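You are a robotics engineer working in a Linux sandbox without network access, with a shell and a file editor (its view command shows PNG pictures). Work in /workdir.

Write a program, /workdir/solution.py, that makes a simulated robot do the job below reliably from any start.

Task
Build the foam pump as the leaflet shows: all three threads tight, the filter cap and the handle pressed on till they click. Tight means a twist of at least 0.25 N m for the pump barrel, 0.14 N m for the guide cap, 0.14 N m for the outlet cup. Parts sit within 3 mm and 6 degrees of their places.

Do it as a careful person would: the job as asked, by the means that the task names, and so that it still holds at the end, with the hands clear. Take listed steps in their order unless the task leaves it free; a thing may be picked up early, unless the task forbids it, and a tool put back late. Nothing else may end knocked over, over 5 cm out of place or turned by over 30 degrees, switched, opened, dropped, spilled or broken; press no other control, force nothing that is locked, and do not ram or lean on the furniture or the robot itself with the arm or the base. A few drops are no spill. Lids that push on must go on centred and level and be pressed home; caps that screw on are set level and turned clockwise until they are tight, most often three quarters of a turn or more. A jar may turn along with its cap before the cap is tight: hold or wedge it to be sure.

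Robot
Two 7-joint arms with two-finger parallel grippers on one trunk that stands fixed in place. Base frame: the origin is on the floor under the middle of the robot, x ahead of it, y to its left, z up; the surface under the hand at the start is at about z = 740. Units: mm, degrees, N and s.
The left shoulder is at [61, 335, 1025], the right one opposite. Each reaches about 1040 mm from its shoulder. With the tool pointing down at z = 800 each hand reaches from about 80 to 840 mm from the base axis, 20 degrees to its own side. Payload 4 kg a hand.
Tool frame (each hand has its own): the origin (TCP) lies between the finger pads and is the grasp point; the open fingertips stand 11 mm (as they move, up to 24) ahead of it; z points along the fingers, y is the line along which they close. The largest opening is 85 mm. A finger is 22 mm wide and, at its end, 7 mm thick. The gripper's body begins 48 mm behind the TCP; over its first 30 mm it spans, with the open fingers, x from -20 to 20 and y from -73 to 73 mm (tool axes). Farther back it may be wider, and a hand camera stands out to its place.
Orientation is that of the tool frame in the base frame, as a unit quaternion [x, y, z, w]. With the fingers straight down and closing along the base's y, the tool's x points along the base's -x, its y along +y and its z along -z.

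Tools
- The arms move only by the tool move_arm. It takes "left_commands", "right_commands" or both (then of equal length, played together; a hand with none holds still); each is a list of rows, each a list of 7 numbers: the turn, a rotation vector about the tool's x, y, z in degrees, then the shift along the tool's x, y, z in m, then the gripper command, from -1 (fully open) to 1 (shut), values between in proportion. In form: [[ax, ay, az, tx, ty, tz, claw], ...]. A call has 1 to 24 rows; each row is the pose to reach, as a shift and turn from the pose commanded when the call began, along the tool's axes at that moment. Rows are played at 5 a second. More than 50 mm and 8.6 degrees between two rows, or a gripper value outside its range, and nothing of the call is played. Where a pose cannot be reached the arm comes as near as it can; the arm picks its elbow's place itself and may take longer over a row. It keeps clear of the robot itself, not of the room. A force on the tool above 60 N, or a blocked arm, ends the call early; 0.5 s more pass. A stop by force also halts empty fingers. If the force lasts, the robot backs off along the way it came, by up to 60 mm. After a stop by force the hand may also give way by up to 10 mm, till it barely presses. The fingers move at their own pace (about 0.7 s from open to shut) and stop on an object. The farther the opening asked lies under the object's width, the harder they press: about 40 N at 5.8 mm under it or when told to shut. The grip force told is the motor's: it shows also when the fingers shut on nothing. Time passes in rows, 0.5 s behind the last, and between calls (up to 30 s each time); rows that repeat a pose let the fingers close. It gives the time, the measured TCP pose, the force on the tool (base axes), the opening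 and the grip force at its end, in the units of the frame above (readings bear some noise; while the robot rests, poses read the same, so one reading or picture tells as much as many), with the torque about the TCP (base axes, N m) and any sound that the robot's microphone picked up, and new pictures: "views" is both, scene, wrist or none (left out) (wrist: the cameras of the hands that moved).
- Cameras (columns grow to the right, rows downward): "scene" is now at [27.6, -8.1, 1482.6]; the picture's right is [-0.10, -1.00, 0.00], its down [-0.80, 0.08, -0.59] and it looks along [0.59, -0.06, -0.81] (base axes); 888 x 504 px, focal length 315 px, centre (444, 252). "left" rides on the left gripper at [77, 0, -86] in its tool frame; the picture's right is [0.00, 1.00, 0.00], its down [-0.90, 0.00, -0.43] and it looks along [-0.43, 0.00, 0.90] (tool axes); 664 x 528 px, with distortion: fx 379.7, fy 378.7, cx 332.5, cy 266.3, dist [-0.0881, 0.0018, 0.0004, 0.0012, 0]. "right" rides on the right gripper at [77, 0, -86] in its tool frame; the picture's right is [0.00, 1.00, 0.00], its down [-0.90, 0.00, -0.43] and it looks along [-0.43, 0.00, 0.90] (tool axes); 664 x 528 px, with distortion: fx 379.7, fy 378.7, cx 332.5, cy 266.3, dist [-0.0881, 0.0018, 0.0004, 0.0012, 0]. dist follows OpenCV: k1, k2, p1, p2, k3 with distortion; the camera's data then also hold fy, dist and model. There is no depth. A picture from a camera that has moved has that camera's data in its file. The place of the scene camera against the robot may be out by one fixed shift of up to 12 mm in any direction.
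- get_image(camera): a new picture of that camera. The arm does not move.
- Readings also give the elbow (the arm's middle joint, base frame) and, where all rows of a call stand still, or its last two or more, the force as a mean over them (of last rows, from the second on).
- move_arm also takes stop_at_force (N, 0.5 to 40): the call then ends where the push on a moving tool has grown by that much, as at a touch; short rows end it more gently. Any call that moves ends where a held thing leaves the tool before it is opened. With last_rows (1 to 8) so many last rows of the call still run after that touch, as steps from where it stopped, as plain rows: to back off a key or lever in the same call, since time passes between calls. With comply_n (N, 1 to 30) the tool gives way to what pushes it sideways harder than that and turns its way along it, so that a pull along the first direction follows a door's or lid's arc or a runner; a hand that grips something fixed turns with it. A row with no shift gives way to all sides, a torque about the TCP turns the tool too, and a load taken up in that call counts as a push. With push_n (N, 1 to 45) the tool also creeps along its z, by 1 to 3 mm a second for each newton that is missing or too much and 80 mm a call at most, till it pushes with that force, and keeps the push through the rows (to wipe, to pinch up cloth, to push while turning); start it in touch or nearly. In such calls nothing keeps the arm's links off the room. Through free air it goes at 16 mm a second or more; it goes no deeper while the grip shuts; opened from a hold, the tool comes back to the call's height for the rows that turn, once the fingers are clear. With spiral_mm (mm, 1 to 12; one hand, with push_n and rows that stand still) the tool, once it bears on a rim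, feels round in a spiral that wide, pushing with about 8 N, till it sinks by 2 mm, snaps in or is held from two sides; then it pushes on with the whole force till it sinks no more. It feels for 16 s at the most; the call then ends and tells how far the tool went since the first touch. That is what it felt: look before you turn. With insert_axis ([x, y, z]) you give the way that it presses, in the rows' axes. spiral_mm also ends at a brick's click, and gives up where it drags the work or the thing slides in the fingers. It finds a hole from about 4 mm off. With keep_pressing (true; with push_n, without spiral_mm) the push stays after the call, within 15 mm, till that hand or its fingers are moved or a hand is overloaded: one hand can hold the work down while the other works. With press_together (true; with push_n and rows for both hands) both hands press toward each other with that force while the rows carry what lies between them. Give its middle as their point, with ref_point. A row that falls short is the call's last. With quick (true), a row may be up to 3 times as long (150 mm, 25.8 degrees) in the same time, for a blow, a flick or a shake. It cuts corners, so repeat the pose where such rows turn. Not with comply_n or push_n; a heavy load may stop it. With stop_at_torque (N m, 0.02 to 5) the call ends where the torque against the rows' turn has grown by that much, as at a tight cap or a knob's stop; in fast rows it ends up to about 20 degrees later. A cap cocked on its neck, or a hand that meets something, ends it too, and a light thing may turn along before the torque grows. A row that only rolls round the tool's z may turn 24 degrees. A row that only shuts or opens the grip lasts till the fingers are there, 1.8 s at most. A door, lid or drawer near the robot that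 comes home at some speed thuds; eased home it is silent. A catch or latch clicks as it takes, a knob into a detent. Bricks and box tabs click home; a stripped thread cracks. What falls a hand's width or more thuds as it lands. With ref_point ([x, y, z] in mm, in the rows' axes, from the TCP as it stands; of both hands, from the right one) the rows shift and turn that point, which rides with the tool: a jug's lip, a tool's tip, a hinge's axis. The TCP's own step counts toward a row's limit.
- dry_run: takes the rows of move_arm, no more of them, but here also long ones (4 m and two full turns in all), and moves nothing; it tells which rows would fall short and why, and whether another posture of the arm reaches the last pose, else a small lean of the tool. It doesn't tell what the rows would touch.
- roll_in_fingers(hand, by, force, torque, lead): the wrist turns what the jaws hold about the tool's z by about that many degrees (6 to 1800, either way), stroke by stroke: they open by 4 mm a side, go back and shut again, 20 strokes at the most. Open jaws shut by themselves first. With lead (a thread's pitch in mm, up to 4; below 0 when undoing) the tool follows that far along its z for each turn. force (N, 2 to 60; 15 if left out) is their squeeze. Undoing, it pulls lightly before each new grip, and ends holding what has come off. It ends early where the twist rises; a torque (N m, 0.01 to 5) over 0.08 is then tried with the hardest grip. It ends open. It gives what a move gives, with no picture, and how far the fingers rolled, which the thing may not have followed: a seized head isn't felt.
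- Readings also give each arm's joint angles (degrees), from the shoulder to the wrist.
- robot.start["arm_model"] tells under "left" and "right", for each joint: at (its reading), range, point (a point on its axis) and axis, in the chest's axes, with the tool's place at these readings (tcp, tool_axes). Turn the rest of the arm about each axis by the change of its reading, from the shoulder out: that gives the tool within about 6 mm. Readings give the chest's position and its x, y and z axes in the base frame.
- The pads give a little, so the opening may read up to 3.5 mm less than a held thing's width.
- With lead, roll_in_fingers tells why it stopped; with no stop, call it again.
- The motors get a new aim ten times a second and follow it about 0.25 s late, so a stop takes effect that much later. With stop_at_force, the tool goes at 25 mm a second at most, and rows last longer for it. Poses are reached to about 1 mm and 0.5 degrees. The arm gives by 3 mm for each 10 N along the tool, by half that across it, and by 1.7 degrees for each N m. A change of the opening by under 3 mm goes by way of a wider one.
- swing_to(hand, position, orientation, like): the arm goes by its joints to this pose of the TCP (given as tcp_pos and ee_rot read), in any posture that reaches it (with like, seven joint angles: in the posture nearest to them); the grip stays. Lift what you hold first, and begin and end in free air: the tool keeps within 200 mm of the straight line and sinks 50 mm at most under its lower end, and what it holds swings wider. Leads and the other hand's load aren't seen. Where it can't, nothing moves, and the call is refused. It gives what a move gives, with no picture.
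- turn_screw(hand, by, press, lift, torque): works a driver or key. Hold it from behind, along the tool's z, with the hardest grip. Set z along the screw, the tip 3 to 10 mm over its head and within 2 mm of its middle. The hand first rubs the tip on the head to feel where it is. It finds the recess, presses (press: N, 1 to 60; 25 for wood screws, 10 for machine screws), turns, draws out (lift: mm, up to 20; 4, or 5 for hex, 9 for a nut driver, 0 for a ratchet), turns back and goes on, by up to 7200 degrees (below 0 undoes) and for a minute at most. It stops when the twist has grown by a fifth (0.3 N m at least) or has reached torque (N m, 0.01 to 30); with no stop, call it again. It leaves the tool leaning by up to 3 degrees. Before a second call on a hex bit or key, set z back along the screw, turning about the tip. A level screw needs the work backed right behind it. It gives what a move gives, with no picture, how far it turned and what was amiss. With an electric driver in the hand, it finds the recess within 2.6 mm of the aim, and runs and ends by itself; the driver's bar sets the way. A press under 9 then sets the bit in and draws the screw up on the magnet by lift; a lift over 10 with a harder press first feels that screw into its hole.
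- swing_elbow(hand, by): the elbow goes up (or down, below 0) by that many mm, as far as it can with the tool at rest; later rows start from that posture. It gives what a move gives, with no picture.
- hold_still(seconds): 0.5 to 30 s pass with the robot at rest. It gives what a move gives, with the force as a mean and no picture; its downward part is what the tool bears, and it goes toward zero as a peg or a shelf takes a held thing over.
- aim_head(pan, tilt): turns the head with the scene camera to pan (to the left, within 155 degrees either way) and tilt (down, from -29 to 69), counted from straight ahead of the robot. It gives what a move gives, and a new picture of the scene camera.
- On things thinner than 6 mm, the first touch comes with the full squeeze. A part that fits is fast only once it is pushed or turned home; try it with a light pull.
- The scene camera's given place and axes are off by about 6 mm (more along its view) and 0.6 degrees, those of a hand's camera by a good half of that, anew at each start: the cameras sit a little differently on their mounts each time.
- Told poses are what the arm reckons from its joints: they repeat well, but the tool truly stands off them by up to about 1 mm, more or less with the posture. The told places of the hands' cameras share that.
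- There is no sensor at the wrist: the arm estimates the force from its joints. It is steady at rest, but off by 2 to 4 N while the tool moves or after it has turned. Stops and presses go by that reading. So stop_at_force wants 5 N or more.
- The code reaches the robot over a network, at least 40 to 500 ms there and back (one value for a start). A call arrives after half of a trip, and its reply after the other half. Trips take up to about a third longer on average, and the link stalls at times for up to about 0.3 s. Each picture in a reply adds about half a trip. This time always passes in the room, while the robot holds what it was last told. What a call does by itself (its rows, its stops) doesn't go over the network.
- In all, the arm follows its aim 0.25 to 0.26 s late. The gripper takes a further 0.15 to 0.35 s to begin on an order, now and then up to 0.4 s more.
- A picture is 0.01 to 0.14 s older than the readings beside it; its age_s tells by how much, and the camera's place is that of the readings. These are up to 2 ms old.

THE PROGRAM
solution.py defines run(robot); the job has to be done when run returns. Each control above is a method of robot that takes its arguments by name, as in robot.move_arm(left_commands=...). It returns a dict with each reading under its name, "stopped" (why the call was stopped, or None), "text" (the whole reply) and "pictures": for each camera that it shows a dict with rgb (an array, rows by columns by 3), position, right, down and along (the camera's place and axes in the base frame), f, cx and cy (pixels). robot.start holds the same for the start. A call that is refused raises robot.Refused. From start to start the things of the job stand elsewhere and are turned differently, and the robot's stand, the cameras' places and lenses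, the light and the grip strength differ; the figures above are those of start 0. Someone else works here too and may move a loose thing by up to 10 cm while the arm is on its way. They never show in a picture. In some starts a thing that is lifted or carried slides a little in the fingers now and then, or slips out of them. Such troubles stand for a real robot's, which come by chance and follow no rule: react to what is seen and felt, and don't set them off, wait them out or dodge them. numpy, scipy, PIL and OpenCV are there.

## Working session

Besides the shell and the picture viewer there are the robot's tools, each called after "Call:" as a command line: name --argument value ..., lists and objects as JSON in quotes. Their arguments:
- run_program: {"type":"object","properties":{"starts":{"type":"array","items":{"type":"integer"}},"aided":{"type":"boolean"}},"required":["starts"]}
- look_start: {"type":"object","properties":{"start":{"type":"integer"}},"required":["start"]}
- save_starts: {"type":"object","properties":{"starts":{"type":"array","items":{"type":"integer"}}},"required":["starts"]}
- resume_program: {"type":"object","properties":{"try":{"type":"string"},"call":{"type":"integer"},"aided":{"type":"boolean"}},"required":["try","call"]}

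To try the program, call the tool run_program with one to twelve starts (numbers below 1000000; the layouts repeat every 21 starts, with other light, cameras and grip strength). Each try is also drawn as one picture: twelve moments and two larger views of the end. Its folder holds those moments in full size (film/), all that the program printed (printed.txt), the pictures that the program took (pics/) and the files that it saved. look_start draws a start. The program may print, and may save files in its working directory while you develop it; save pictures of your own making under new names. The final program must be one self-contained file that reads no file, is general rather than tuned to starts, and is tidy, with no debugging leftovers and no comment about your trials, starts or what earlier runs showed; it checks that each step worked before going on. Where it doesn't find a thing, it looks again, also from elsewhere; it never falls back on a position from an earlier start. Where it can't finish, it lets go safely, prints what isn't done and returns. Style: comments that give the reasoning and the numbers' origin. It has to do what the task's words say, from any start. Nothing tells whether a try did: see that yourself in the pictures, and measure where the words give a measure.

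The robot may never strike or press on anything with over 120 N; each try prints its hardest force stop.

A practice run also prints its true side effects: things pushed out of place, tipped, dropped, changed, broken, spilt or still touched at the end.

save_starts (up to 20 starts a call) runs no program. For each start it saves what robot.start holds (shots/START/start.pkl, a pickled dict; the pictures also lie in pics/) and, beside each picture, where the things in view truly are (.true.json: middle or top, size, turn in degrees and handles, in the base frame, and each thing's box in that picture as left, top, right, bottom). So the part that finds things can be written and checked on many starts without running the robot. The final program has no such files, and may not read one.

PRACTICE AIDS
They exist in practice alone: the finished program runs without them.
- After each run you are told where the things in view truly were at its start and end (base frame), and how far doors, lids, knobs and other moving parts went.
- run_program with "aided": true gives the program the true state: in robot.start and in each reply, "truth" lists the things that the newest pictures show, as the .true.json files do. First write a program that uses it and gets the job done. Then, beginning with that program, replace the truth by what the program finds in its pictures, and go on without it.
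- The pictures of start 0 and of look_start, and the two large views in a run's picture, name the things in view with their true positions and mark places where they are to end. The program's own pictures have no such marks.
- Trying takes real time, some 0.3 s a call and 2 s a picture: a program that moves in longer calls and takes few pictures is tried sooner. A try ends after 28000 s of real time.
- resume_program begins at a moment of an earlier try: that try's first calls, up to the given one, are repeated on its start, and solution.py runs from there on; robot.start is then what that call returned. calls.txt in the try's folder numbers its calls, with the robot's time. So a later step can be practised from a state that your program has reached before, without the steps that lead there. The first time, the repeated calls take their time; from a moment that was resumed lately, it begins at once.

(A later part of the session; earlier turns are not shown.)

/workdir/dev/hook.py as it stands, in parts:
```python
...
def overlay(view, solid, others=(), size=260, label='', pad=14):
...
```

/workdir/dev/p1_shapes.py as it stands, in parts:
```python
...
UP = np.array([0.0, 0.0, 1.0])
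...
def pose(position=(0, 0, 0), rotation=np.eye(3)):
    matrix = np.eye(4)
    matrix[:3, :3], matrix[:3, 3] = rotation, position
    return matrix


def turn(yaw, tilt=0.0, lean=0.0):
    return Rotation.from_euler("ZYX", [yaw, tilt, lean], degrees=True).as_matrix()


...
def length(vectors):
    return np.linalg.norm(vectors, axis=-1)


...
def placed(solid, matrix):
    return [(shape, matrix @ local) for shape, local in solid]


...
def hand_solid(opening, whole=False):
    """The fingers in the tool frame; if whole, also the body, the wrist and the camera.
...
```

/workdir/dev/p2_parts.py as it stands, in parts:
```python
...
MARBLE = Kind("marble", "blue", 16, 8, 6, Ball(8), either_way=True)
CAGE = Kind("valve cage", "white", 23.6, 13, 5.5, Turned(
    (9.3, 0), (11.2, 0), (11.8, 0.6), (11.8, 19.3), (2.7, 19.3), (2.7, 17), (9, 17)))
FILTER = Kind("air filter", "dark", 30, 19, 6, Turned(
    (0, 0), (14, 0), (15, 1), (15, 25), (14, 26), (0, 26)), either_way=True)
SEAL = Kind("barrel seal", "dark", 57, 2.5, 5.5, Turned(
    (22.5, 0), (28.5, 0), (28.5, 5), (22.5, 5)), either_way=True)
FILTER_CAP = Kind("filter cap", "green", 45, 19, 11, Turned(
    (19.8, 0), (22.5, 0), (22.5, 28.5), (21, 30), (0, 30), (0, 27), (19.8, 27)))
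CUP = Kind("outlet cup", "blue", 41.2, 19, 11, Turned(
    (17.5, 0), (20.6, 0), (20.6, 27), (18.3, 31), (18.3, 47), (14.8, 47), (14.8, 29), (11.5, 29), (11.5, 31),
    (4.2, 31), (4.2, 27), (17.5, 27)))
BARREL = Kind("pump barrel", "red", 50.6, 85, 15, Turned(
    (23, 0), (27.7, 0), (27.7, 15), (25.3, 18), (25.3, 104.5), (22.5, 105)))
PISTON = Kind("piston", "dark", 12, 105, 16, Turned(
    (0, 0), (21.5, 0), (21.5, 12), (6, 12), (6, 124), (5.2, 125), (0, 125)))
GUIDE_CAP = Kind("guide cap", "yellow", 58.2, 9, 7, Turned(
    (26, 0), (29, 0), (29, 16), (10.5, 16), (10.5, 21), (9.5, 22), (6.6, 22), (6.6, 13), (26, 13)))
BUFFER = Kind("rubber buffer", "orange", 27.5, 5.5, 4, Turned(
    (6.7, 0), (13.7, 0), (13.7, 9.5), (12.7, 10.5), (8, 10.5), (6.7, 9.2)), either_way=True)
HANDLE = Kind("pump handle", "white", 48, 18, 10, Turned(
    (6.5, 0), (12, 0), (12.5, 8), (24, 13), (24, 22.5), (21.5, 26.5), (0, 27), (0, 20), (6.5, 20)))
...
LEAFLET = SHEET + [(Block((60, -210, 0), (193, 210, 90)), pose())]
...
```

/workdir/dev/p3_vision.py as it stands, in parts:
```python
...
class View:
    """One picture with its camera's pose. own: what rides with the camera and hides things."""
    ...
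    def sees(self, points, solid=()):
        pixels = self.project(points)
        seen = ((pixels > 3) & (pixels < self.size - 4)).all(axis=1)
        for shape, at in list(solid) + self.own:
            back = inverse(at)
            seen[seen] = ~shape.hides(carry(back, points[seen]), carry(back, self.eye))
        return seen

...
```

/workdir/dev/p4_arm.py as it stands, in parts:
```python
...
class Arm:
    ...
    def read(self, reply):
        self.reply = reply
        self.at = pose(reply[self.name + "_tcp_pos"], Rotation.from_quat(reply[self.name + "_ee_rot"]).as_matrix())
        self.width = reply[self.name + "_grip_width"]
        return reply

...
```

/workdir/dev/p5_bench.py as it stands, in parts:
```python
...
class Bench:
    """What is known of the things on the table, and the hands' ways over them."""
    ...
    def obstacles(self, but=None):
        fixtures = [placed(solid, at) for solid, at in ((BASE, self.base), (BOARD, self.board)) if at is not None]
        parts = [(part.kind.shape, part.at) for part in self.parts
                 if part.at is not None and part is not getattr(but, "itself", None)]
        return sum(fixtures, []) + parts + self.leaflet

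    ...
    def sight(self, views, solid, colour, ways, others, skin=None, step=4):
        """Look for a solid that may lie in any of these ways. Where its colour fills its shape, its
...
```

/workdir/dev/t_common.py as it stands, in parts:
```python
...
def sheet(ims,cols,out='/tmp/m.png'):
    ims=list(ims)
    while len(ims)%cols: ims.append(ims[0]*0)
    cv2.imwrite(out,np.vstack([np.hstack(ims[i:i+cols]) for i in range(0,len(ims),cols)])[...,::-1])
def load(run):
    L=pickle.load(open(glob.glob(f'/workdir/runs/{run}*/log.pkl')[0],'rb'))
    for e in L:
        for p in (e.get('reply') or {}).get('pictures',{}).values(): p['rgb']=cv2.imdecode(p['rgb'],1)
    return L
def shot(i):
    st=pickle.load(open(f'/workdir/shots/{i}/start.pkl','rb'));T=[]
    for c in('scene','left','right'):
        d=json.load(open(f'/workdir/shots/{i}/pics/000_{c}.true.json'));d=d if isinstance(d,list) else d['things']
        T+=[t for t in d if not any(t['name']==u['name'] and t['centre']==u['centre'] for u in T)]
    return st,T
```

```bash
cd /workdir/dev; cat p6_job.py p7_steps.py
```

```text
# --------------------------------------------------------------------------------- the grips

def lowest_corner(tool, opening):
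    """The height of the fingertips' lowest corner."""
    return min(carry(tool, np.array([[x, 0, finger_tip(opening)] for x in (-11, 11)]))[:, 2])


def holds(kind, tilt):
    """Poses of a part in the tool frame with the tool tilted against its axis, the firmest first.
    The hold's middle may move towards a corner of the pads, to keep that corner off the table."""
    axes = attitude(0, tilt)
    spots = sorted(itertools.product((0, -4, 4, -7, 7), np.arange(kind.depth, 1.4, -1.0)),
                   key=lambda spot: 0.4 * abs(spot[0]) - spot[1])
    return [inverse(pose(UP * kind.grip - axes @ (across, 0, finger_tip(kind.width) - depth), axes))
            for across, depth in spots]


def tool_for(target, hold, yaw):
    """The tool's pose that puts the held part at the target, turned about its axis to about this yaw."""
    tool = target @ inverse(hold)
    closing = (np.cos(np.radians(yaw + 90)), np.sin(np.radians(yaw + 90)), 0) @ target[:3, :3]
    now = tool[:3, 1] @ target[:3, :3]
    spin = np.degrees(np.arctan2(closing[1], closing[0]) - np.arctan2(now[1], now[0]))
    return target @ pose(rotation=turn(spin)) @ inverse(hold)


class Plan:
    """A way to move a part: the arm, the tool's pose for the grip, where the part goes and at what yaw."""

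    def __init__(self, arm, grasp, target, yaw, final):
        self.arm, self.grasp, self.target, self.yaw, self.final = arm, grasp, target, yaw, final


class Planner(Bench):
    ROOM = 18  # the fingers come down this much wider than the part

    def clear(self, tool, opening, obstacles):
        """The hand's clearance at a pose and on the last of its way down to it."""
        cloud = carry(tool, hand_cloud(round(opening)))
        return gap(obstacles, np.vstack([cloud, cloud + 25 * UP]))

    def grasps(self, part):
        """(cost, arm, yaw, tool's tilt, part's slant in the same sense) of each way to come at a part."""
        axis, found = part.at[:3, 2], []
        if 6 < slant(part.at) < 174:
            yaw = np.degrees(np.arctan2(axis[1], axis[0]))
            ways = [(yaw, slant(part.at)), (yaw + 180, -slant(part.at))]
        else:
            ways = [(yaw, 180 * round(slant(part.at) / 180)) for yaw in range(0, 360, 15)]
        # Tilted the other way than -28 degrees, the camera would meet the table.
        for arm, (yaw, lie), tilt in itertools.product(self.arms, ways, (0, -10, 10, -19, 19, -27, 30, 45, 60, 70)):
            tool = pose(carry(part.at, UP * part.kind.grip), attitude(yaw, tilt))
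            tool = tool @ pose(UP * (part.kind.depth - finger_tip(part.kind.width)))
            if arm.reaches(tool) and arm.reaches(shifted(tool, 40 * UP)):
                cost = abs(tilt) + arm.stretch(tool) / 25 + abs(arm.side * arm.angles(tool)[0] - 30) / 25
                found.append((cost, arm, yaw, tilt, lie))
        return sorted(found, key=lambda grasp: grasp[0])

    def grasp_pose(self, part, yaw, tilt, lie, rest, obstacles):
        """The tool's pose and the hold for a grasp that is free, also with the part set down in rest."""
        kind = part.kind
        floor = self.floor(part.at[None, :3, 3])[0] + 1
        for hold in holds(kind, tilt - lie):
            tool = tool_for(part.at, hold, yaw)
            low = lowest_corner(rest @ inverse(hold), kind.width) if rest is not None else 1
            if lowest_corner(tool, kind.width) >= floor and low >= 0.9:
                cloud = carry(tool, hand_cloud(round(kind.width + self.ROOM)))
                if (self.clear(tool, kind.width + self.ROOM, obstacles) > 3.5 and cloud[:, 2].min() > self.table
                        and gap(placed(kind.solid, part.at), cloud) > 3):
                    return tool, hold
                break
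        return None, None

    def yaw_at(self, arm, part, hold, target, rise, near):
        """A yaw at which the arm reaches the target, and that much above it, with the hand clear."""
        obstacles, options = self.obstacles(part), []
        for yaw in arm.side * np.arange(-45, 285, 15):
            tool = tool_for(target, hold, yaw)
            if arm.reaches(tool) and arm.reaches(shifted(tool, rise * UP)):
                options.append((abs(yaw - near) / 15 + max(arm.stretch(tool) - 600, 0) / 15, yaw, tool))
        for _, yaw, tool in sorted(options, key=lambda option: option[0]):
            lift = max(self.table + part.rim + 4 - lowest_corner(tool, part.kind.width), 0) if rise > 20 else 0
            if self.clear(shifted(tool, lift * UP), part.kind.width + 10, obstacles) > 3.5:
                return yaw
        return None

    def plan_fit(self, part, arms):
        """Straight into the seat. Threads and catches want the tool upright; other parts go in
        upright themselves also from a tilted tool, which reaches farther."""
        limit = 0 if part.twist or part.clicks or part.kind is SEAL else 30 if part.kind is MARBLE else 19
        obstacles, hopeless = self.obstacles(part), set()
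        for _, arm, yaw, tilt, lie in self.grasps(part):
            if arm not in arms or abs(lie) > 0 or abs(tilt) > limit or (arm, tilt) in hopeless:
                continue
            tool, hold = self.grasp_pose(part, yaw, tilt, lie, None, obstacles)
            if tool is not None:
                seat = part.seat(self.base)
                there = self.yaw_at(arm, part, hold, seat, part.mouth - part.level + 21, arm.angles(tool)[0])
                if there is not None:
                    return Plan(arm, tool, seat, there, True)
                hopeless.add((arm, tilt))
        return None

    def free_spots(self, part):
        """Bare places on the table, those first that lie on the part's way and near both arms."""
        spots = np.array([(x, y, self.table) for x in range(340, 761, 30) for y in range(-420, 421, 30)], float)
        room = np.min([shape.gap(carry(inverse(at), spots + 8 * UP)) for shape, at in self.obstacles(part)], axis=0)
        way = length(spots - part.at[:3, 3]) + 1.5 * length(spots - self.base[:3, 3]) - 4 * np.minimum(room, 110)
        return [spots[i] for i in way.argsort() if room[i] > part.kind.shape.radius + 45]

    def plan_stand(self, part, arms):
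        """To a free spot, upright and where an arm can take it on to its seat. The tool can turn a
        part by about 100 degrees, so one that is upside down is first laid on its side."""
        kind, obstacles = part.kind, self.obstacles(part)
        side = min(kind.shape.rests(), key=lambda rest: abs(slant(rest) - 90))
        spots = self.free_spots(part)
        useful = functools.cache(lambda i: self.plan_fit(part.moved_to(pose(spots[i])), self.arms) is not None)
        for rest in (pose(), side):
            options = []
            for cost, arm, yaw, tilt, lie in self.grasps(part):
                for sense in (1, -1):
                    after = (tilt - lie + sense * slant(rest) + 180) % 360 - 180
                    if arm in arms and -28 < after < 76 and (slant(rest) == 0 or abs(lie) > 110):
                        options.append((cost + abs(after) / 2, arm, yaw, tilt, lie, sense))
            for _, arm, yaw, tilt, lie, sense in sorted(options, key=lambda option: option[0]):
                lying = pose(rest[:3, 3], turn(0, sense * slant(rest)))
                tool, hold = self.grasp_pose(part, yaw, tilt, lie, lying, obstacles)
                for i in range(min(len(spots), 60)) if tool is not None else ():
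                    target = shifted(lying, spots[i])
                    there = self.yaw_at(arm, part, hold, target, 20, arm.angles(tool)[0])
                    if there is not None and useful(i):
                        return Plan(arm, tool, target, there, False)
        return None


class Job(Planner):
    def plan(self, part, arms):
        plan = self.plan_fit(part, arms) or self.plan_stand(part, arms)
        if plan is None:
            raise Trouble("no hand can get at it")
        return plan

    def vantage(self, arm, grasp, part):
        """From where to look at a part: the fingertips 20 mm over its top, and the camera nearly
        above it, so that a doubt about the height hardly moves it sideways."""
        top = carry(part.at, part.kind.shape.skin(5))[:, 2].max()
        rise = max(top + 20 - lowest_corner(grasp, OPEN), 45)
        return arm.within_reach(shifted(grasp, UP * rise - 30 * grasp[:3, 0] * (1, 1, 0)))

    def pick(self, part):
        """Look at a part from near by, and grip it."""
        plan = self.plan(part, self.arms)
        arm, kind = plan.arm, part.kind
        arm.opening = OPEN
        self.travel(arm, self.vantage(arm, plan.grasp, part))
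        before = part.at
        if not self.measure(part, arm.look()):
            part.at = None
            raise Trouble("it is not where it was")
        grasp = shifted(plan.grasp, (part.at - before)[:3, 3])
        arm.opening = kind.width + self.ROOM
        arm.settle(shifted(grasp, UP * (kind.shape.height + 4 + part.at[2, 3] - lowest_corner(grasp, kind.width))))
        if not arm.go(grasp, stop_at_force=10):
            raise Trouble("the fingers met something")
        arm.settle(grasp)
        arm.grip(kind.width - 9)
        note("grip", kind.name, arm.width, arm.reply[arm.name + "_gripper_force"], arm.reply[arm.name + "_wrist_force"])
        if abs(arm.width - kind.width + 1) > 3.5:
            raise Trouble(f"the fingers closed to {arm.width:.0f} mm")
        arm.held, arm.hold = part, inverse(arm.at) @ part.at
        arm.hold[1, 3] = 0
        return plan

    def measure_hold(self, arm, view):
        kind = arm.held.kind
        grip = arm.at @ pose(carry(arm.hold, UP * kind.grip))
        solid = placed(kind.solid, inverse(grip) @ arm.at @ arm.hold)
        frame, fit = refine([view], solid, grip, [0.3, 0.3, 0.5, 0.1, 0.2, 0])
        free, free_fit = refine([view], solid, grip, [3, 1, 3, 1, 3, 0])
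        off = inverse(grip) @ free
        note("hold", (inverse(grip) @ frame)[:3, 3], off[:3, 3], off[:3, 2] * 57, free_fit, fit=fit, view=view, solid=placed(solid, frame))
        arm.hold = inverse(arm.at) @ frame @ solid[0][1]

    def fit(self, part, plan):
        arm, kind = plan.arm, part.kind
        rise = part.mouth - part.level
        tool = tool_for(part.seat(self.base), arm.hold, plan.yaw)
        aside = -(kind.shape.radius + 20) * unit(tool[:3, 0] * (1, 1, 0))
        self.travel(arm, arm.within_reach(shifted(tool, aside + UP * (rise + 14))))
        view = arm.look()
        self.measure_hold(arm, view)
        if not self.measure_base(view, placed(kind.solid, arm.at @ arm.hold)):
            raise Trouble("the base is not where it was")
        seat = part.seat(self.base)
        tool = tool_for(seat, arm.hold, plan.yaw)
        short = max(self.table + part.rim + 1.2 - lowest_corner(tool, kind.width), 0)
        arm.glide(arm.between(arm.aim, shifted(tool, UP * (rise + 10))))
        arm.settle(shifted(tool, UP * max(rise + 4, short)))
        rows = [shifted(tool, UP * z) for z in np.linspace(max(rise + 4, short), short - (0 if short else 1.5), 1 + int((rise + 4) / 2.5))]
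        arm.play(rows + rows[-1:], stop_at_force=7)
        note("insert", kind.name, short, (arm.at - tool)[:3, 3], arm.reply["stopped"], arm.reply[arm.name + "_wrist_force"], arm.reply.get("heard"))
        arm.held = None
        arm.grip(kind.width + 12)
        if part.clicks:
            top = carry(seat, UP * kind.shape.height)
            arm.glide(arm.between(arm.aim, shifted(arm.aim, UP * (top[2] + 14 - lowest_corner(arm.aim, 0)))))
            tips = pose(top, arm.aim[:3, :3]) @ pose(-UP * finger_tip(0))
            arm.opening = 0
            arm.settle(shifted(tips, UP * 12))
            arm.go(shifted(tips, -3 * UP), stop_at_force=5)
            show("touch", arm, [kind.name])
            for push in (9, 14, 20, 28, 38):
                arm.play([arm.aim] * 10, push_n=push, comply_n=1.5, insert_axis=(-UP @ arm.aim[:3, :3]).tolist())
                show(f"press {push}", arm, [kind.name, "piston", "foam pump base"])
                if "snap" in str(arm.reply.get("heard")):
                    break
            arm.glide(arm.between(arm.aim, shifted(arm.aim, 30 * UP)))
        if part.twist:
            centre = pose((*seat[:2, 3], arm.at[2, 3]), attitude(arm.angles(arm.at)[0]))
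            arm.settle(centre)
            for _ in range(4):
                arm.read(self.robot.roll_in_fingers(hand=arm.name, by=1080, force=15, torque=part.twist * 1.4, lead=2))
                show("roll", arm, [kind.name, "foam pump base"])
                if len([k for k in arm.reply if not k.startswith(("left", "right", "chest", "truth", "text"))]) > 6:
                    break
            arm.aim, arm.opening = arm.at, arm.width
        part.at = seat
        up = shifted(arm.aim, UP * max(self.table + max(part.level + kind.shape.height, part.mouth) + 12 - lowest_corner(arm.aim, kind.width), 5))
        arm.glide(arm.between(arm.aim, up))
        arm.opening = OPEN
        if part.twist:
            up = arm.within_reach(pose(up[:3, 3] + 60 * UP, attitude(30 * arm.side)))
            arm.glide(arm.between(arm.aim, shifted(arm.aim, 60 * UP)))
            arm.swing(up)
            show("swing", arm)
            up = shifted(up, -60 * UP)
        arm.glide(arm.between(arm.aim, arm.within_reach(shifted(up, 10 * UP - 25 * unit(up[:3, 0] * (1, 1, 0))))))
        view = arm.look()
        frame, fit = refine([view], kind.solid, seat, [1, 1, 3, 0, 0, 0], self.pump())
        note("after", kind.name, (frame - seat)[:3, 3], fit=fit, view=view, solid=placed(kind.solid, frame), others=self.pump())
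        part.fitted = True

    def set_down(self, part, plan):
        arm, kind = plan.arm, part.kind
        tool = tool_for(plan.target, arm.hold, plan.yaw)
        self.travel(arm, shifted(tool, 15 * UP))
        arm.go(tool, stop_at_force=7)
        arm.held = None
        arm.grip(kind.width + self.ROOM)
        part.at = plan.target
        arm.glide(arm.between(arm.aim, shifted(arm.aim, UP * (kind.shape.height + 20))))

    def build(self):
        self.survey()
        for part in self.parts:
            while not part.fitted:
                note("step", part.kind.name, job=self)
                try:
                    if part.at is None:
                        self.find(part)
                    plan = self.pick(part)
                    (self.fit if plan.final else self.set_down)(part, plan)
                except Trouble as trouble:
                    print(part.kind.name, trouble)
                    if part.at is not None:
                        return
        for arm in self.arms:
            self.park(arm)
```

```bash
cd /workdir/dev; cat hook.py mk.py t_common.py s1.py c1.py lg.py; nproc; free -g
```

```text
# ======================= development hook (not part of the final program) =======================
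import pickle, time, base64, zlib
np.set_printoptions(suppress=True, precision=2, linewidth=220)
DEV = dict(calls=0, log=[], tiles=[], clock=0, truth={})


def overlay(view, solid, others=(), size=260, label='', pad=14):
    P, D = view.outline(solid, others, spacing=3)
    uv = view.project(P if len(P) else np.array([at[:3, 3] for _, at in solid]))
    c = (uv.min(0) + uv.max(0)) / 2; h = max((uv.max(0) - uv.min(0)).max() / 2 + pad, 45); s = size / (2 * h)
    M = np.array([[s, 0, size / 2 - s * c[0]], [0, s, size / 2 - s * c[1]]])
    im = cv2.warpAffine((255 * (view.rgb / 255) ** .75).astype(np.uint8), M, (size, size), flags=cv2.INTER_CUBIC)
    for p in (uv - c) * s + size / 2: cv2.circle(im, (int(p[0] * 8), int(p[1] * 8)), 4, (255, 0, 255), -1, cv2.LINE_AA, 3)
    im = np.ascontiguousarray(im[::-1, ::-1]); cv2.putText(im, label, (3, 14), 0, .45, (255, 255, 0)); return im


def snapshot(job):
    return dict(table=job.table, base=job.base, board=job.board, parts=[(p.at, p.fitted) for p in job.parts],
                leaflet=[(s.low, s.high, at) for s, at in job.leaflet], parked=[a.name for a in job.parked],
                arms=[dict(camera=a.camera, aim=a.aim, opening=a.opening, hold=a.hold, shoulder=a.shoulder,
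                           held=job.parts.index(a.held) if a.held else None) for a in job.arms])


def note(tag, *values, fit=None, view=None, solid=None, others=(), job=None):
    text = ' '.join(f'{v:.2f}' if isinstance(v, float) else str(np.asarray(v)) if isinstance(v, list) else str(v) for v in values)
    if tag in ('after', 'insert', 'roll', 'hold') and isinstance(DEV['truth'], list) and DEV['truth']:
        j = DEV['job']; p = next(p for p in j.parts if not p.fitted); arm = min(j.arms, key=lambda a: length(a.at[:2, 3] - j.base[:2, 3]))
        t = min((t for t in DEV['truth'] if t['name'] == p.kind.name), key=lambda t: length(t['centre'] - arm.at[:3, 3]))
        text += f" TRUE {t['centre']} {t['foot_top_z']} tilt {t['tilt']} yaw {t['yaw']}"
    print(f"[{DEV['calls']}|{DEV['clock']:.0f}s] {tag} {text}" + (f' fit={fit:.2f}' if fit is not None else ''))
    if view is not None and solid:
        DEV['tiles'].append(overlay(view, solid, others, label=f"{DEV['calls']} {tag} {fit:.2f}"))
    DEV['log'].append(dict(note=tag, call=DEV['calls'], state=snapshot(DEV['job']) if 'job' in DEV else None, values=text))


class Proxy:
    def __init__(self, robot):
        self._r, self.start, self.Refused = robot, robot.start, robot.Refused
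        self.keep('start', {}, robot.start)

    def keep(self, name, kw, reply):
        r = dict(reply)
        r['pictures'] = {k: {**p, 'rgb': cv2.imencode('.png', p['rgb'])[1]} for k, p in (reply.get('pictures') or {}).items()}
        DEV['log'].append(dict(name=name, kw=kw, reply=r, call=DEV['calls']))
        DEV['clock'] = reply.get('clock', DEV['clock'])
        if reply.get('truth'):
            names = {t['name'] for t in reply['truth']}
            DEV['truth'] = list(reply['truth']) + [t for t in DEV['truth'] if t['name'] not in names]

    def __getattr__(self, name):
        def call(**kw):
            DEV['calls'] += 1
            reply = getattr(self._r, name)(**kw)
            self.keep(name, kw, reply)
            return reply
        return call


def truth_list():
    t = DEV['truth']
    if isinstance(t, dict): t = t.get('things') or sum((v if isinstance(v, list) else v['things'] for v in t.values()), [])
    return t


class AidedJob(Job):
    def survey(self):
        for arm in self.arms:
            arm.camera, q = calibrate([self.robot.start['pictures'][arm.name]], arm.camera)
            arm.swing(pose((420, 260 * arm.side, 1130), attitude(5 * arm.side)))
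        self.find(None)
        arm = self.arms[0]
        self.travel(arm, arm.within_reach(pose(self.base[:3, 3] + (45, 0, 150), attitude(5))))
        self.measure_base(arm.look(), [], height=3.0)
        dz = self.base[2, 3] - self.table
        self.table += dz
        for p in self.parts: p.at = shifted(p.at, UP * dz)
        self.board = shifted(self.board, UP * dz)

    def find(self, part):
        T = truth_list(); used = []
        for p in self.parts:
            c = [t for t in T if t['name'] == p.kind.name and t not in used and (part is None or length(np.array(t['centre'][:2]) - p.seat(self.base)[:2, 3]) > 100 or p.kind not in (MARBLE, CAGE))]
            if p.fitted or (part is not None and p is not part): continue
            if part is not None: c = [t for t in c if all(q.at is None or q is p or length(q.at[:2, 3] - t['centre'][:2]) > 8 for q in self.parts)]
            t = c[0]; used.append(t)
            p.at = pose((*t['centre'][:2], t['foot_top_z'][0] + self.table - 740))
        if part is None:
            by = {t['name']: t for t in T}
            b = by['foam pump base']; self.base = pose((*b['centre'][:2], 740), turn(b['yaw']))
            b, s = by['parts board'], by['barrel seal']; d = np.subtract(b['centre'], s['centre'])
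            self.board = pose((*s['centre'][:2], 740), turn(np.degrees(np.arctan2(d[1], d[0]))))


def run(robot):
    import traceback
    robot = Proxy(robot)
    try:
        if RESUME:
            st = pickle.loads(zlib.decompress(base64.b64decode(RESUME)))
            DEV['calls'] = st['call']
            fake = dict(rgb=None, position=[0, 0, 0], right=[1, 0, 0], down=[0, 1, 0], along=[0, 0, 1])
            robot.start = {'chest position': [0, 0, 1025], **robot.start, 'pictures': dict(left=fake, right=fake)}
        job = DEV['job'] = (AidedJob if AIDED else Job)(robot)
        if RESUME:
            job.table, job.base, job.board = st['table'], st['base'], st['board']
            job.leaflet = [(Block(a, b), at) for a, b, at in st['leaflet']]
            for p, (at, fitted) in zip(job.parts, st['parts']): p.at, p.fitted = at, fitted
            for a, d in zip(job.arms, st['arms']):
                a.__dict__.update(d); a.held = None if d['held'] is None else job.parts[d['held']]
            job.parked = {a for a in job.arms if a.name in st['parked']}
            job.survey = lambda: None
        experiment(job, robot) if 'experiment' in globals() else job.build()
    except Exception:
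        traceback.print_exc(file=__import__('sys').stdout)
    finally:
        pickle.dump(DEV['log'], open('log.pkl', 'wb'))
        tiles = DEV['tiles']
        for k in range(0, len(tiles), 24):
            t = tiles[k:k + 24]; t += [t[0] * 0] * (-len(t) % 6)
            cv2.imwrite(f'tiles{k // 24}.png', np.vstack([np.hstack(t[i:i + 6]) for i in range(0, len(t), 6)])[..., ::-1])
        print('.\n.\n.\ndone', sum(p.fitted for p in DEV['job'].parts), DEV['clock'], time.process_time())


def show(tag, arm, name=None):
    r = arm.reply
    extra = {k: v for k, v in r.items() if not k.startswith(('left_', 'right_', 'chest', 'truth', 'text', 'pictures', 'head', 'clock', 'stopped in', 'left joints', 'right joints')) and v is not None}
    tr = [(t['centre'], t['foot_top_z'], t['yaw'], t['tilt']) for t in r.get('truth', []) if t['name'] in (name or ())]
    print(f"[{DEV['calls']}|{DEV['clock']:.0f}s]", tag, arm.at[:3, 3], 'yaw', round(arm.angles(arm.at)[0]), 'w', arm.width, 'g', r[arm.name + '_gripper_force'], 'F', r[arm.name + '_wrist_force'], 'M', r[arm.name + '_moment'], str(extra)[:200] if extra else '', tr)
# usage: mk.py aided|plain [run_dir call]
import sys,glob,pickle,base64,zlib
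src=''.join(open(f).read() for f in sorted(glob.glob('/workdir/dev/p[0-9]_*.py')))
res=''
if len(sys.argv)>2:
    L=pickle.load(open(glob.glob(f'/workdir/runs/{sys.argv[2]}*/log.pkl')[0],'rb'));call=int(sys.argv[3])
    st=[e for e in L if e.get('note') and e['call']<=call][-1]['state'];st['call']=call
    res=base64.b64encode(zlib.compress(pickle.dumps(st))).decode()
open('/workdir/solution.py','w').write(src+open('/workdir/dev/hook.py').read()+f"\nAIDED={sys.argv[1]=='aided'}\nRESUME={res!r}\n"+(open(sys.argv[4]).read() if len(sys.argv)>4 else ''))
import pickle,glob,json,sys,time,os
for f in sorted(glob.glob('/workdir/dev/p[0-9]_*.py')): exec(compile(open(f).read(),f,'exec'))
_h=open('/workdir/dev/hook.py').read();exec(_h[:_h.index('def snapshot')])
def note(*a,**k): pass
def sheet(ims,cols,out='/tmp/m.png'):
    ims=list(ims)
    while len(ims)%cols: ims.append(ims[0]*0)
    cv2.imwrite(out,np.vstack([np.hstack(ims[i:i+cols]) for i in range(0,len(ims),cols)])[...,::-1])
def load(run):
    L=pickle.load(open(glob.glob(f'/workdir/runs/{run}*/log.pkl')[0],'rb'))
    for e in L:
        for p in (e.get('reply') or {}).get('pictures',{}).values(): p['rgb']=cv2.imdecode(p['rgb'],1)
    return L
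def shot(i):
    st=pickle.load(open(f'/workdir/shots/{i}/start.pkl','rb'));T=[]
    for c in('scene','left','right'):
        d=json.load(open(f'/workdir/shots/{i}/pics/000_{c}.true.json'));d=d if isinstance(d,list) else d['things']
        T+=[t for t in d if not any(t['name']==u['name'] and t['centre']==u['centre'] for u in T)]
    return st,T
exec(open('t_common.py').read())
import collections
KINDS={k.name:k for k in (BARREL,CUP,GUIDE_CAP,FILTER_CAP,HANDLE,SEAL,PISTON,BUFFER,CAGE,MARBLE,FILTER)}
data=pickle.load(open('/tmp/starts.pkl','rb'))
class R:
    def __init__(s,i): s.start=shot(i)[0]
def turned(at,yaws): return [at@pose(rotation=turn(y)) for y in yaws]
for i in range(int(sys.argv[1]),41,int(sys.argv[2])):
    V=[View(pic,at@cam,placed(hand_solid(85),at)) for j,h,pic,at,cam,T in data if j==i];T=[d[5] for d in data if d[0]==i][0]
    b=Bench(R(i));t0=time.time();out=[]
    p=R(i).start['pictures']['scene'];scene=View(p,told_pose(p))
    f,sc=best_frame([scene],SHEET,turned(pose((850,0,740)),steps(24,4)),grid(300,7),blur=2)
    f,sc2=best_frame(V,SHEET,turned(f,steps(4,1)),grid(30,2),blur=1);b.leaflet=placed(LEAFLET,f)
    tl=[t for t in T if t['name']=='leaflet']
    out.append(f"leaf {sc:.2f} {sc2:.2f}"+(f" {carry(f,np.array([96.5,0,0]))[:2]-tl[0]['centre'][:2]}" if tl else ''))
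    t1=time.time()
    ring=Turned.circle(42,PLATE_TOP,5)[0]
    c=b.sight(V,[(STATIONS[MIDDLE],pose())],'slate',[pose()],b.obstacles(),skin=ring)[:4]
    r=[best_frame(V,BASE,turned(f,range(0,360,3)),grid(2,2),b.obstacles(),blur=1) for _,f in c[:2]]
    f=max(r,key=lambda e:e[1])[0]
    r=[refine(V,BASE,g,[3,3,0,0,0,3],b.obstacles()) for g in turned(f,(0,180))];r.sort(key=lambda e:-e[1]);b.base=r[0][0]
    tb=[t for t in T if t['name']=='foam pump base'][0]
    out.append(f"base {c[0][0]:.2f}/{c[1][0]:.2f} {r[0][1]:.2f}/{r[1][1]:.2f} e{length(b.base[:2,3]-tb['centre'][:2]):.1f} y{np.degrees(np.arctan2(b.base[1,0],b.base[0,0])):.0f}")
    t2=time.time()
    for k in KINDS.values():
        for part in [p for p in b.parts if p.kind is k]:
            c=b.sight(V,k.solid,k.colour,[pose(UP*RAIL_TOP*(k is SEAL))],b.obstacles())
            tr=[np.array([*t['centre'][:2],t['foot_top_z'][0]]) for t in T if t['name']==k.name]
            good=[e for e in c if tr and min(length(e[1][:3,3]-x) for x in tr)<5];bad=[e for e in c if not tr or min(length(e[1][:3,3]-x) for x in tr)>25]
            vis=sum(any(v.sees((x+UP*k.shape.height/2)[None],b.obstacles())[0] for v in V) for x in tr if all(q.at is None or length(q.at[:3,3]-x)>5 for q in b.parts))
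            g=good[0][0] if good else 0;w=bad[0][0] if bad else 0
            out.append(f"{k.name.replace('pump ','').replace('valve ','').replace('rubber ','').replace('barrel ','').replace('outlet ','')[:5]}:"+(f'{g*100:.0f}' if vis else '-')+f'/{w*100:.0f}'+('!' if vis and w>=g else ''))
            if good: part.at=good[0][1]
            if k is SEAL and good:
                f,sc=best_frame(V,BOARD,turned(shifted(part.at,-UP*RAIL_TOP),range(0,360,3)),grid(1.5,1.5),b.obstacles(),blur=1);b.board=f
                tb=[t for t in T if t['name']=='parts board'][0];out.append(f"bd{sc*100:.0f}e{length(carry(f,np.array([50.5,0,0]))[:2]-tb['centre'][:2]):.0f}")
    print(i,f'{t1-t0:.0f}+{t2-t1:.0f}+{time.time()-t2:.0f}s',' '.join(out),flush=True)
exec(open('t_common.py').read())
KINDS={k.name:k for k in (MARBLE,CAGE,FILTER,SEAL,FILTER_CAP,CUP,BARREL,PISTON,GUIDE_CAP,BUFFER,HANDLE)}
data=[]
for i in range(41):
    st,T=shot(i)
    for h in('left','right'):
        at=pose(st[h+'_tcp_pos'],Rotation.from_quat(st[h+'_ee_rot']).as_matrix());pic=st['pictures'][h]
        cam,q=calibrate([pic],inverse(at)@told_pose(pic))
        data.append((i,h,pic,at,cam,T))
pickle.dump(data,open('/tmp/starts.pkl','wb'))
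# usage: lg.py run from to : compact listing of calls
import sys,glob,pickle,numpy as np
np.set_printoptions(suppress=True,precision=1,linewidth=220)
L=pickle.load(open(glob.glob(f'/workdir/runs/{sys.argv[1]}*/log.pkl')[0],'rb'));a,b=int(sys.argv[2]),int(sys.argv[3]);prev=0
for e in L:
    if 'reply' in e:
        r=e['reply'];dt=r.get('clock',prev)-prev;prev=r.get('clock',prev)
    if not a<=e['call']<=b: continue
    if 'note' in e: print('   #',e['note'],e['values'][:230]);continue
    kw=e['kw'];h=kw.get('hand') or ('left' if 'left_commands' in kw else 'right');rows=kw.get(h+'_commands')
    if h+'_tcp_pos' not in r: print(e['call'],e['name']);continue
    print(e['call'],e['name'][:4],h[0],f'{dt:.1f}s',f'{len(rows)}r {np.array(rows[-1][3:6])*1000}' if rows else '',{k:v for k,v in kw.items() if not k.endswith('commands') and k not in('hand','like','orientation')} or '',r[h+'_tcp_pos'],'w',r[h+'_grip_width'],'g',r[h+'_gripper_force'],'F',r[h+'_wrist_force'],r['stopped'] or '',r.get('heard') or '')
2
               total        used        free      shared  buff/cache   available
Mem:               3           0           3           0           0           3
Swap:              0           0           0
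```

View /workdir/start0/pics/000_scene.png

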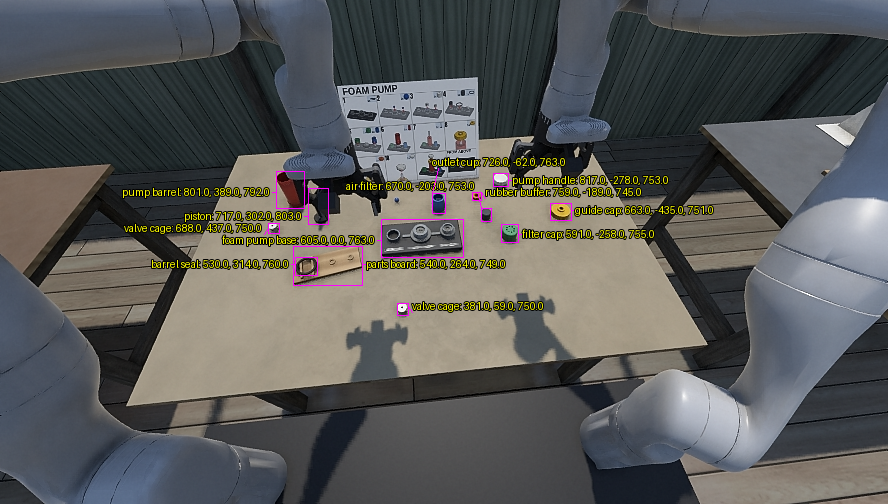

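```bash
cd /workdir; ls runs runs/007_start1 runs/014_start8 runs/014_start8/pics | head -120; cat dev/shots.py dev/e3.py | head -90
```

```text
runs:
003_start0
004_start0
005_start6
006_start1
006_start2
006_start3
006_start4
007_start1
007_start2
007_start3
007_start4
008_start1
009_start8
010_start8
011_start8
012_start8
013_start8
014_start8
015_start8
016_start8

runs/007_start1:
calls.txt
film
film.png
pics
printed.txt
shots.pkl
solution.py

runs/014_start8:
calls.txt
film
film.png
log.pkl
pics
printed.txt
solution.py
tiles0.png
tiles1.png

runs/014_start8/pics:
162_right.json
162_right.png
169_right.json
169_right.png
187_right.json
187_right.png
190_left.json
190_left.png
193_left.json
193_left.png
206_left.json
206_left.png
213_left.json
213_left.png
231_left.json
231_left.png
233_left.json
233_left.png
240_left.json
240_left.png
251_left.json
251_left.png
253_left.json
253_left.png
259_left.json
259_left.png
276_left.json
276_left.png
280_right.json
280_right.png
286_right.json
286_right.png
293_right.json
293_right.png
295_right.json
295_right.png
301_right.json
301_right.png
320_right.json
320_right.png
import pickle,sys,numpy as np,cv2
# shots.py pkl out cols crop(x0,y0,x1,y1|-) scale rot tagregex
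import re
S=pickle.load(open(sys.argv[1],'rb'));cols=int(sys.argv[3]);sc=float(sys.argv[5]);rot=int(sys.argv[6])
ims=[]
for s in S:
    if not re.search(sys.argv[7],s['tag']): continue
    m=s['pic']['rgb']
    if sys.argv[4]!='-':
        a=[int(v) for v in sys.argv[4].split(',')];m=m[a[1]:a[3],a[0]:a[2]]
    m=np.ascontiguousarray(np.rot90(m,rot));m=cv2.resize(m,None,fx=sc,fy=sc,interpolation=cv2.INTER_CUBIC)
    cv2.putText(m,s['tag'],(3,14),0,0.5,(255,255,0),1);ims.append(m)
while len(ims)%cols: ims.append(ims[0]*0)
cv2.imwrite(sys.argv[2],np.vstack([np.hstack(ims[i:i+cols]) for i in range(0,len(ims),cols)])[...,::-1])
def run(robot):
    b=Bot(robot)
    P={'cage':('left',414,13,759,24,10),'seal':('left',565,249,763,57,6),'piston':('left',546,391,865,12,25),'barrel':('left',715,69,845,50,25),
       'buffer':('right',611,-237,751,24,8),'filter':('right',408,-167,766,28,12),'guide':('right',487,3,762,56,14),'handle':('right',705,-172,767,40,10),'cup':('right',589,-476,787,38,15),'fcap':('right',726,-48,770,42,15)}
    try:
        b.go('right',[400,-450,1050],DOWN)
        b.go('left',[480,100,1000],DOWN)
        for yaw in (0,45,90,135,180):
            R=Rz(yaw)@DOWN
            b.go('left',np.array([605,-50,900])+R[:,0]*-5,R,hold=2); b.shot('left',f'base_hi{yaw}')
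            b.go('left',np.array([605,-50,830])+R[:,0]*-25,R,hold=2); b.shot('left',f'base_lo{yaw}')
            b.go('left',[605,-50,900])
        b.go('left',[500,0,950],Rz(90)@DOWN); b.go('left',R=DOWN)
        b.go('left',[450,300,1000],DOWN)
        cur=None
        for name,(h,x,y,top,d,dep) in P.items():
            o='right' if h=='left' else 'left'; sg=1 if h=='left' else -1
            if cur!=h:
                if cur:
                    b.go(o,[430,-sg*450,1050],DOWN); b.go(h,[430,sg*450,1100]); b.go(h,R=DOWN)
                Ro=Rz(25.4*sg)@Rx(90*sg)@DOWN
                C=np.array([420,-sg*330,1050.])
                b.go(o,C-Ro@CAM_P+[0,-sg*0,0],Ro,w=85); cur=h
            if name in('barrel','fcap'):
                Rt=Rz(-20*sg)@Ry(-15)@DOWN if name=='barrel' else Rz(15)@Ry(-12)@DOWN
                R=Rt
            else: R=DOWN if name!='seal' else Rz(5)@DOWN
            b.go(h,[x-40,y,940],R,w=85)
            b.go(h,np.array([x,y,top])-R[:,2]*45-R[:,0]*20,hold=2); b.shot(h,name+'_a')
            b.go(h,np.array([x,y,top])-R[:,2]*25-R[:,0]*10,hold=2); b.shot(h,name+'_b')
            g=np.array([x,y,top-dep])-R[:,2]*tip(d)
            b.go(h,g+[0,0,35],w=min(85,d+22))
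            b.go(h,g,step=15,hold=2,stop_at_force=10)
            b.go(h,w=0,tag='grip '+name)
            b.go(h,g+[-30,0,130],tag='lifted'); b.shot(h,name+'_held')
            Rs=Rz(90*sg)@DOWN if name not in('barrel','fcap') else Rz(90*sg)@Ry(-15 if name=='barrel' else -12)@DOWN
            L=tip(d)-dep+(top-740 if name!='seal' else 5)
            drop=tip(d)-dep+(top-740)/2 if name!='seal' else 20
            b.go(h,[420,sg*50,1050+drop],Rs)
            b.go(h,C+[0,sg*235,drop],Rs,hold=2); b.shot(o,name+'_side')
            b.go(h,[420,sg*50,1050+drop],Rs)
            for ang in (60,):
                Rt=Rx(-ang*sg)@DOWN
                b.go(h,[420,sg*80,1100],Rt)
                b.go(h,C+[0,sg*165,0]-Rt[:,2]*L,hold=2); b.shot(o,name+f'_under{ang}')
                b.go(h,[420,sg*80,1100])
            b.go(h,[450,sg*150,1050],R)
            b.go(h,g+[-30,0,130],R)
            b.go(h,g+[0,0,8])
            b.go(h,g-[0,0,2],step=2,stop_at_force=6)
            b.go(h,w=min(85,d+22)); b.go(h,g+[-20,0,120])
    finally:
        b.save()
```

```bash
cd /workdir/dev; cat > s2.py <<'EOF'
# offline: candidates for the weak kinds with the rest of the world known
exec(open('t_common.py').read())
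KINDS={k.name:k for k in (BARREL,CUP,GUIDE_CAP,FILTER_CAP,HANDLE,SEAL,PISTON,BUFFER,CAGE,MARBLE,FILTER)}
data=pickle.load(open('/tmp/starts.pkl','rb'))
class R:
    def __init__(s,i): s.start=shot(i)[0]
def world(i,without=()):
    V=[View(pic,at@cam,placed(hand_solid(85),at)) for j,h,pic,at,cam,T in data if j==i];T=[d[5] for d in data if d[0]==i][0]
    b=Bench(R(i));by={t['name']:t for t in T};used=[]
    for p in b.parts:
        c=[t for t in T if t['name']==p.kind.name and not any(t is u for u in used)]
        p.true=None
        if c:
            used.append(c[0]);p.true=pose((*c[0]['centre'][:2],c[0]['foot_top_z'][0]))
            if p.kind not in without: p.at=p.true
    t=by['foam pump base'];b.base=pose((*t['centre'][:2],740),turn(t['yaw']))
    if 'parts board' in by and 'barrel seal' in by:
        d=np.subtract(by['parts board']['centre'],by['barrel seal']['centre']);b.board=pose((*by['barrel seal']['centre'][:2],740),turn(np.degrees(np.arctan2(d[1],d[0]))))
    if 'leaflet' in by:
        t=by['leaflet'];b.leaflet=placed(LEAFLET,pose((*t['centre'][:2],740),turn(t['yaw']+90))@pose((-96.5,0,0)))
    return b,V,T
if __name__=='__main__' and sys.argv[0]=='s2.py':
  k=dict(m=MARBLE,f=FILTER,p=PISTON)[sys.argv[1]];ims=[]
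  for i in range(0,41):
    b,V,T=world(i,(k,))
    if i==0: print([t for t in T if t['name']=='leaflet'])
    tr=[p.true[:3,3] for p in b.parts if p.kind is k and p.true is not None]
    c=b.sight(V,k.solid,k.colour,[pose()],b.obstacles())
    bad=[e for e in c if not tr or min(length(e[1][:3,3]-x) for x in tr)>25][:1]
    for s,f in bad:
        if s>.45:
            v=min([v for v in V if v.sees(f[None,:3,3]+8*UP,b.obstacles())[0]] or V,key=lambda v:length(v.eye-f[:3,3]))
            ims.append(overlay(v,placed(k.solid,f),size=150,label=f'{i} F{s*100:.0f}'))
    for x in tr:
        s=max([e[0] for e in c if length(e[1][:3,3]-x)<5],default=0);vs=[v for v in V if v.sees(x[None]+8*UP,b.obstacles())[0]]
        if vs and s<.55: ims.append(overlay(min(vs,key=lambda v:length(v.eye-x)),placed(k.solid,pose(x)),size=150,label=f'{i} T{s*100:.0f}'))
  sheet(ims[:50],10,f'/tmp/m{sys.argv[1]}.png');print(len(ims))
EOF
(python3 s2.py m & python3 s2.py f; wait)
```

```text
[]
58
[]
46
```

View /tmp/mm.png

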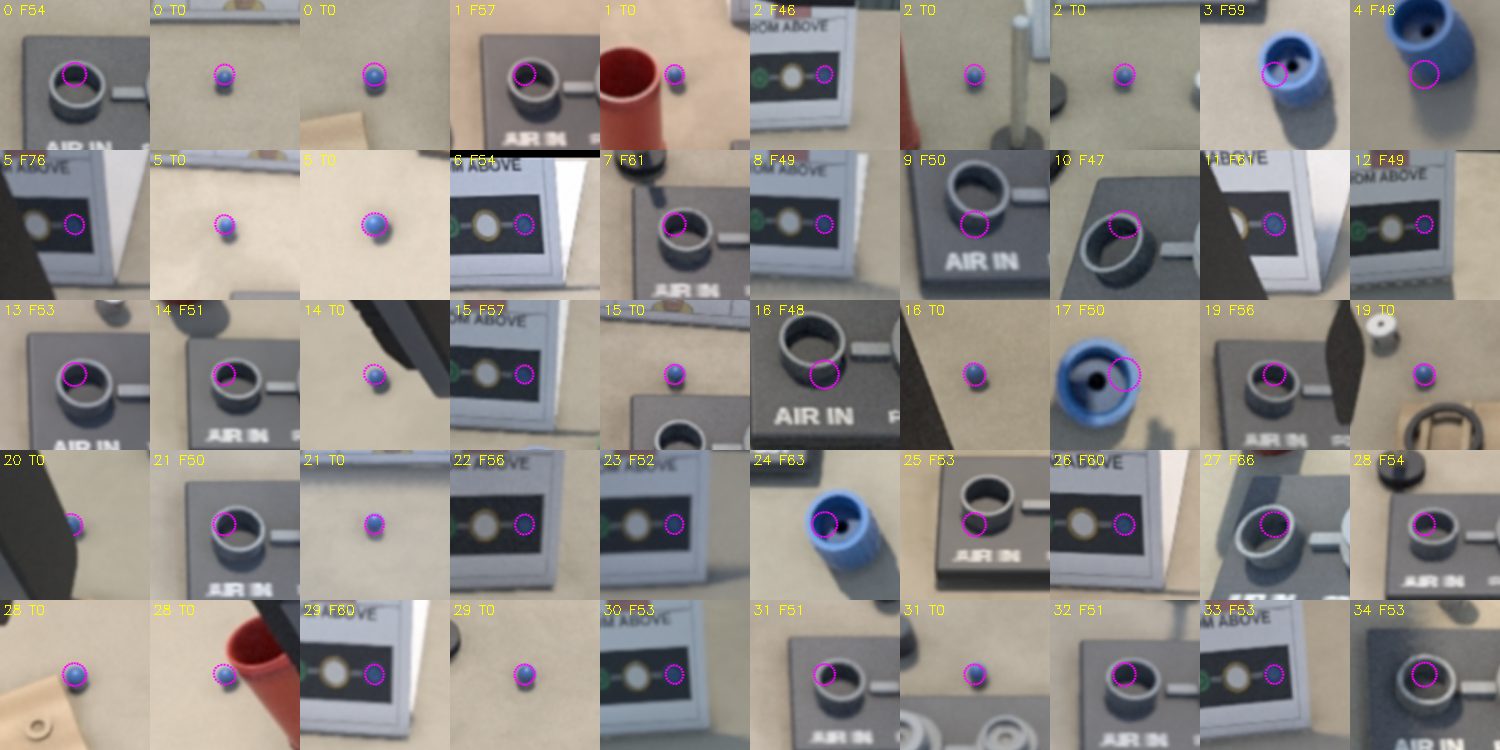

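View /tmp/mf.png

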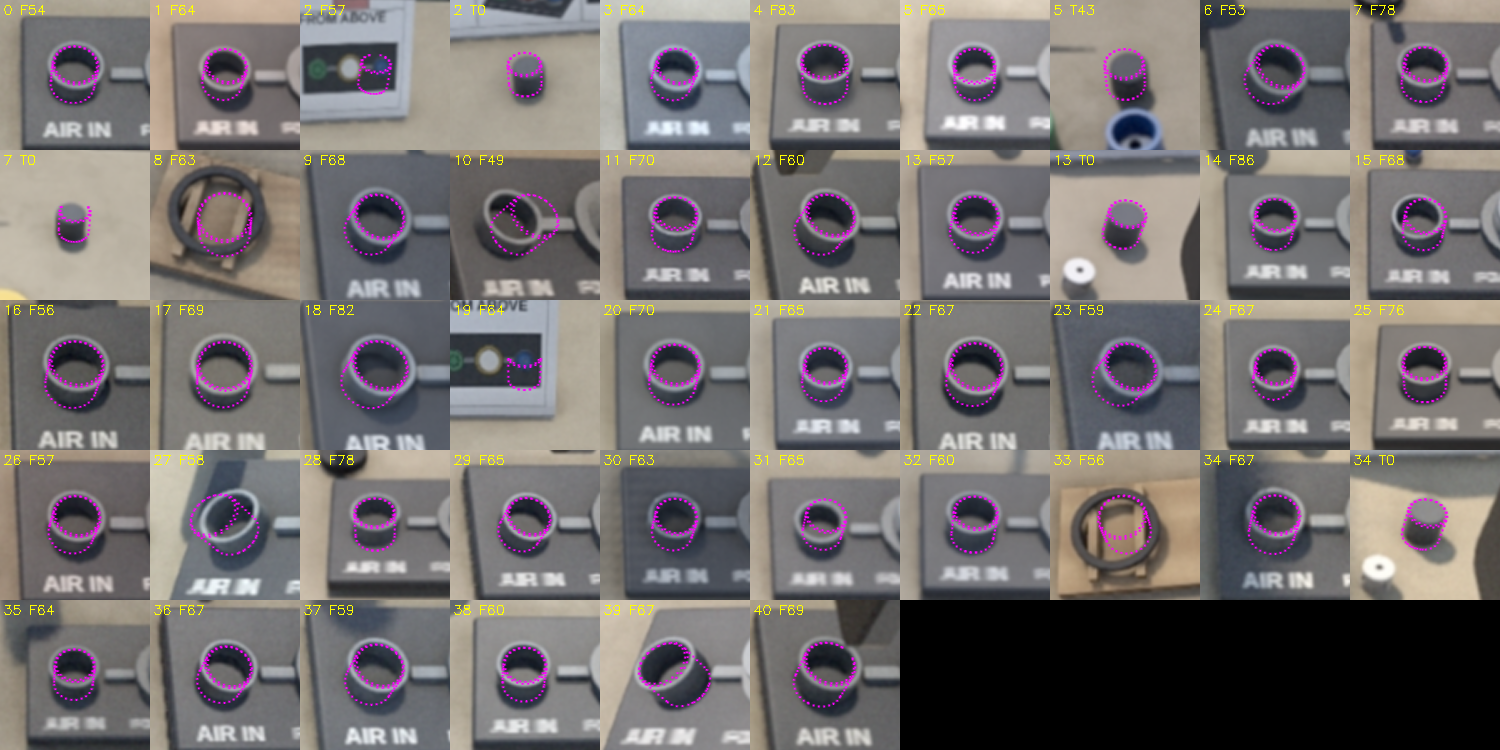

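```bash
cd /workdir/dev; cat > d1.py <<'EOF'
import pickle,glob,sys,numpy as np
np.set_printoptions(suppress=True,precision=0,linewidth=200)
for run in sys.argv[1:]:
    f=glob.glob(f'/workdir/runs/{run}*/log.pkl')
    if not f: continue
    L=pickle.load(open(f[0],'rb'));last={};step=''
    for e in L:
        if e.get('note')=='step': step=e['values']
        r=e.get('reply')
        if not r: continue
        if r.get('heard') or (r.get('stopped') and 'left the' in r['stopped']): print(run,e['call'],step,r.get('clock'),r.get('heard'),r.get('stopped'))
        for t in r.get('truth') or []:
            if t['name'] in('marble','valve cage'): continue
            c=np.array(t['centre']);n=t['name']
            if n in last and np.linalg.norm(c-last[n])>12 and n!=step: print(run,e['call'],step,'MOVED',n,last[n],c,'tilt',t.get('tilt'))
            last[n]=c
EOF
python3 d1.py 009 010 011 012 013 014; grep -h -i -A3 "side effect" /workdir/runs/01[0-4]*/*.txt | head
```

```text
011 125 filter cap 212.8 None stopped in row 6 (left hand): the held thing left the tool; the commanded pose is now the measured one
012 128  215.1 snap None
012 131  220.9 pop stopped in row 5 (left hand): the held thing left the tool; the commanded pose is now the measured one
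012 136  228.6 snap None
013 129  219.9 snap None
014 129  216.8 snap None
014 260 pump handle 790.3 snap stopped in row 11 (right hand): the force on the tool changed by as much as was asked; the commanded pose now lies on the row's line, as far along as the tool got
```

```bash
cd /workdir/dev; for r in 009 010 011 014; do echo == $r; ls /workdir/runs/$r*/; grep -n -i "not where\|left the tool\|thud\|did not get" /workdir/runs/$r*/printed.txt /workdir/runs/$r*/calls.txt | cut -c1-220; done; tail -5 /workdir/runs/014*/calls.txt | cut -c1-200
```

```text
== 009
calls.txt
film
film.png
log.pkl
pics
printed.txt
solution.py
== 010
calls.txt
film
film.png
log.pkl
pics
printed.txt
solution.py
tiles0.png
== 011
calls.txt
film
film.png
log.pkl
pics
printed.txt
solution.py
tiles0.png
tiles1.png
/workdir/runs/011_start8/printed.txt:52:[125|213s] press 43 [ 1.79  0.73 -2.18] stopped in row 6 (left hand): the held thing left the tool; the commanded pose is now the measured one [-6.9  6.2 11.5] None
/workdir/runs/011_start8/printed.txt:64:pump barrel it is not where it was
/workdir/runs/011_start8/printed.txt:92:rubber buffer the right arm did not get there: out of reach
== 014
calls.txt
film
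film.png
log.pkl
pics
printed.txt
solution.py
tiles0.png
tiles1.png
/workdir/runs/014_start8/printed.txt:16:pump barrel it is not where it was
273 812.0 s move_arm
274 813.5 s move_arm
275 814.5 s move_arm
276 815.6 s move_arm
277 819.3 s move_arm
```

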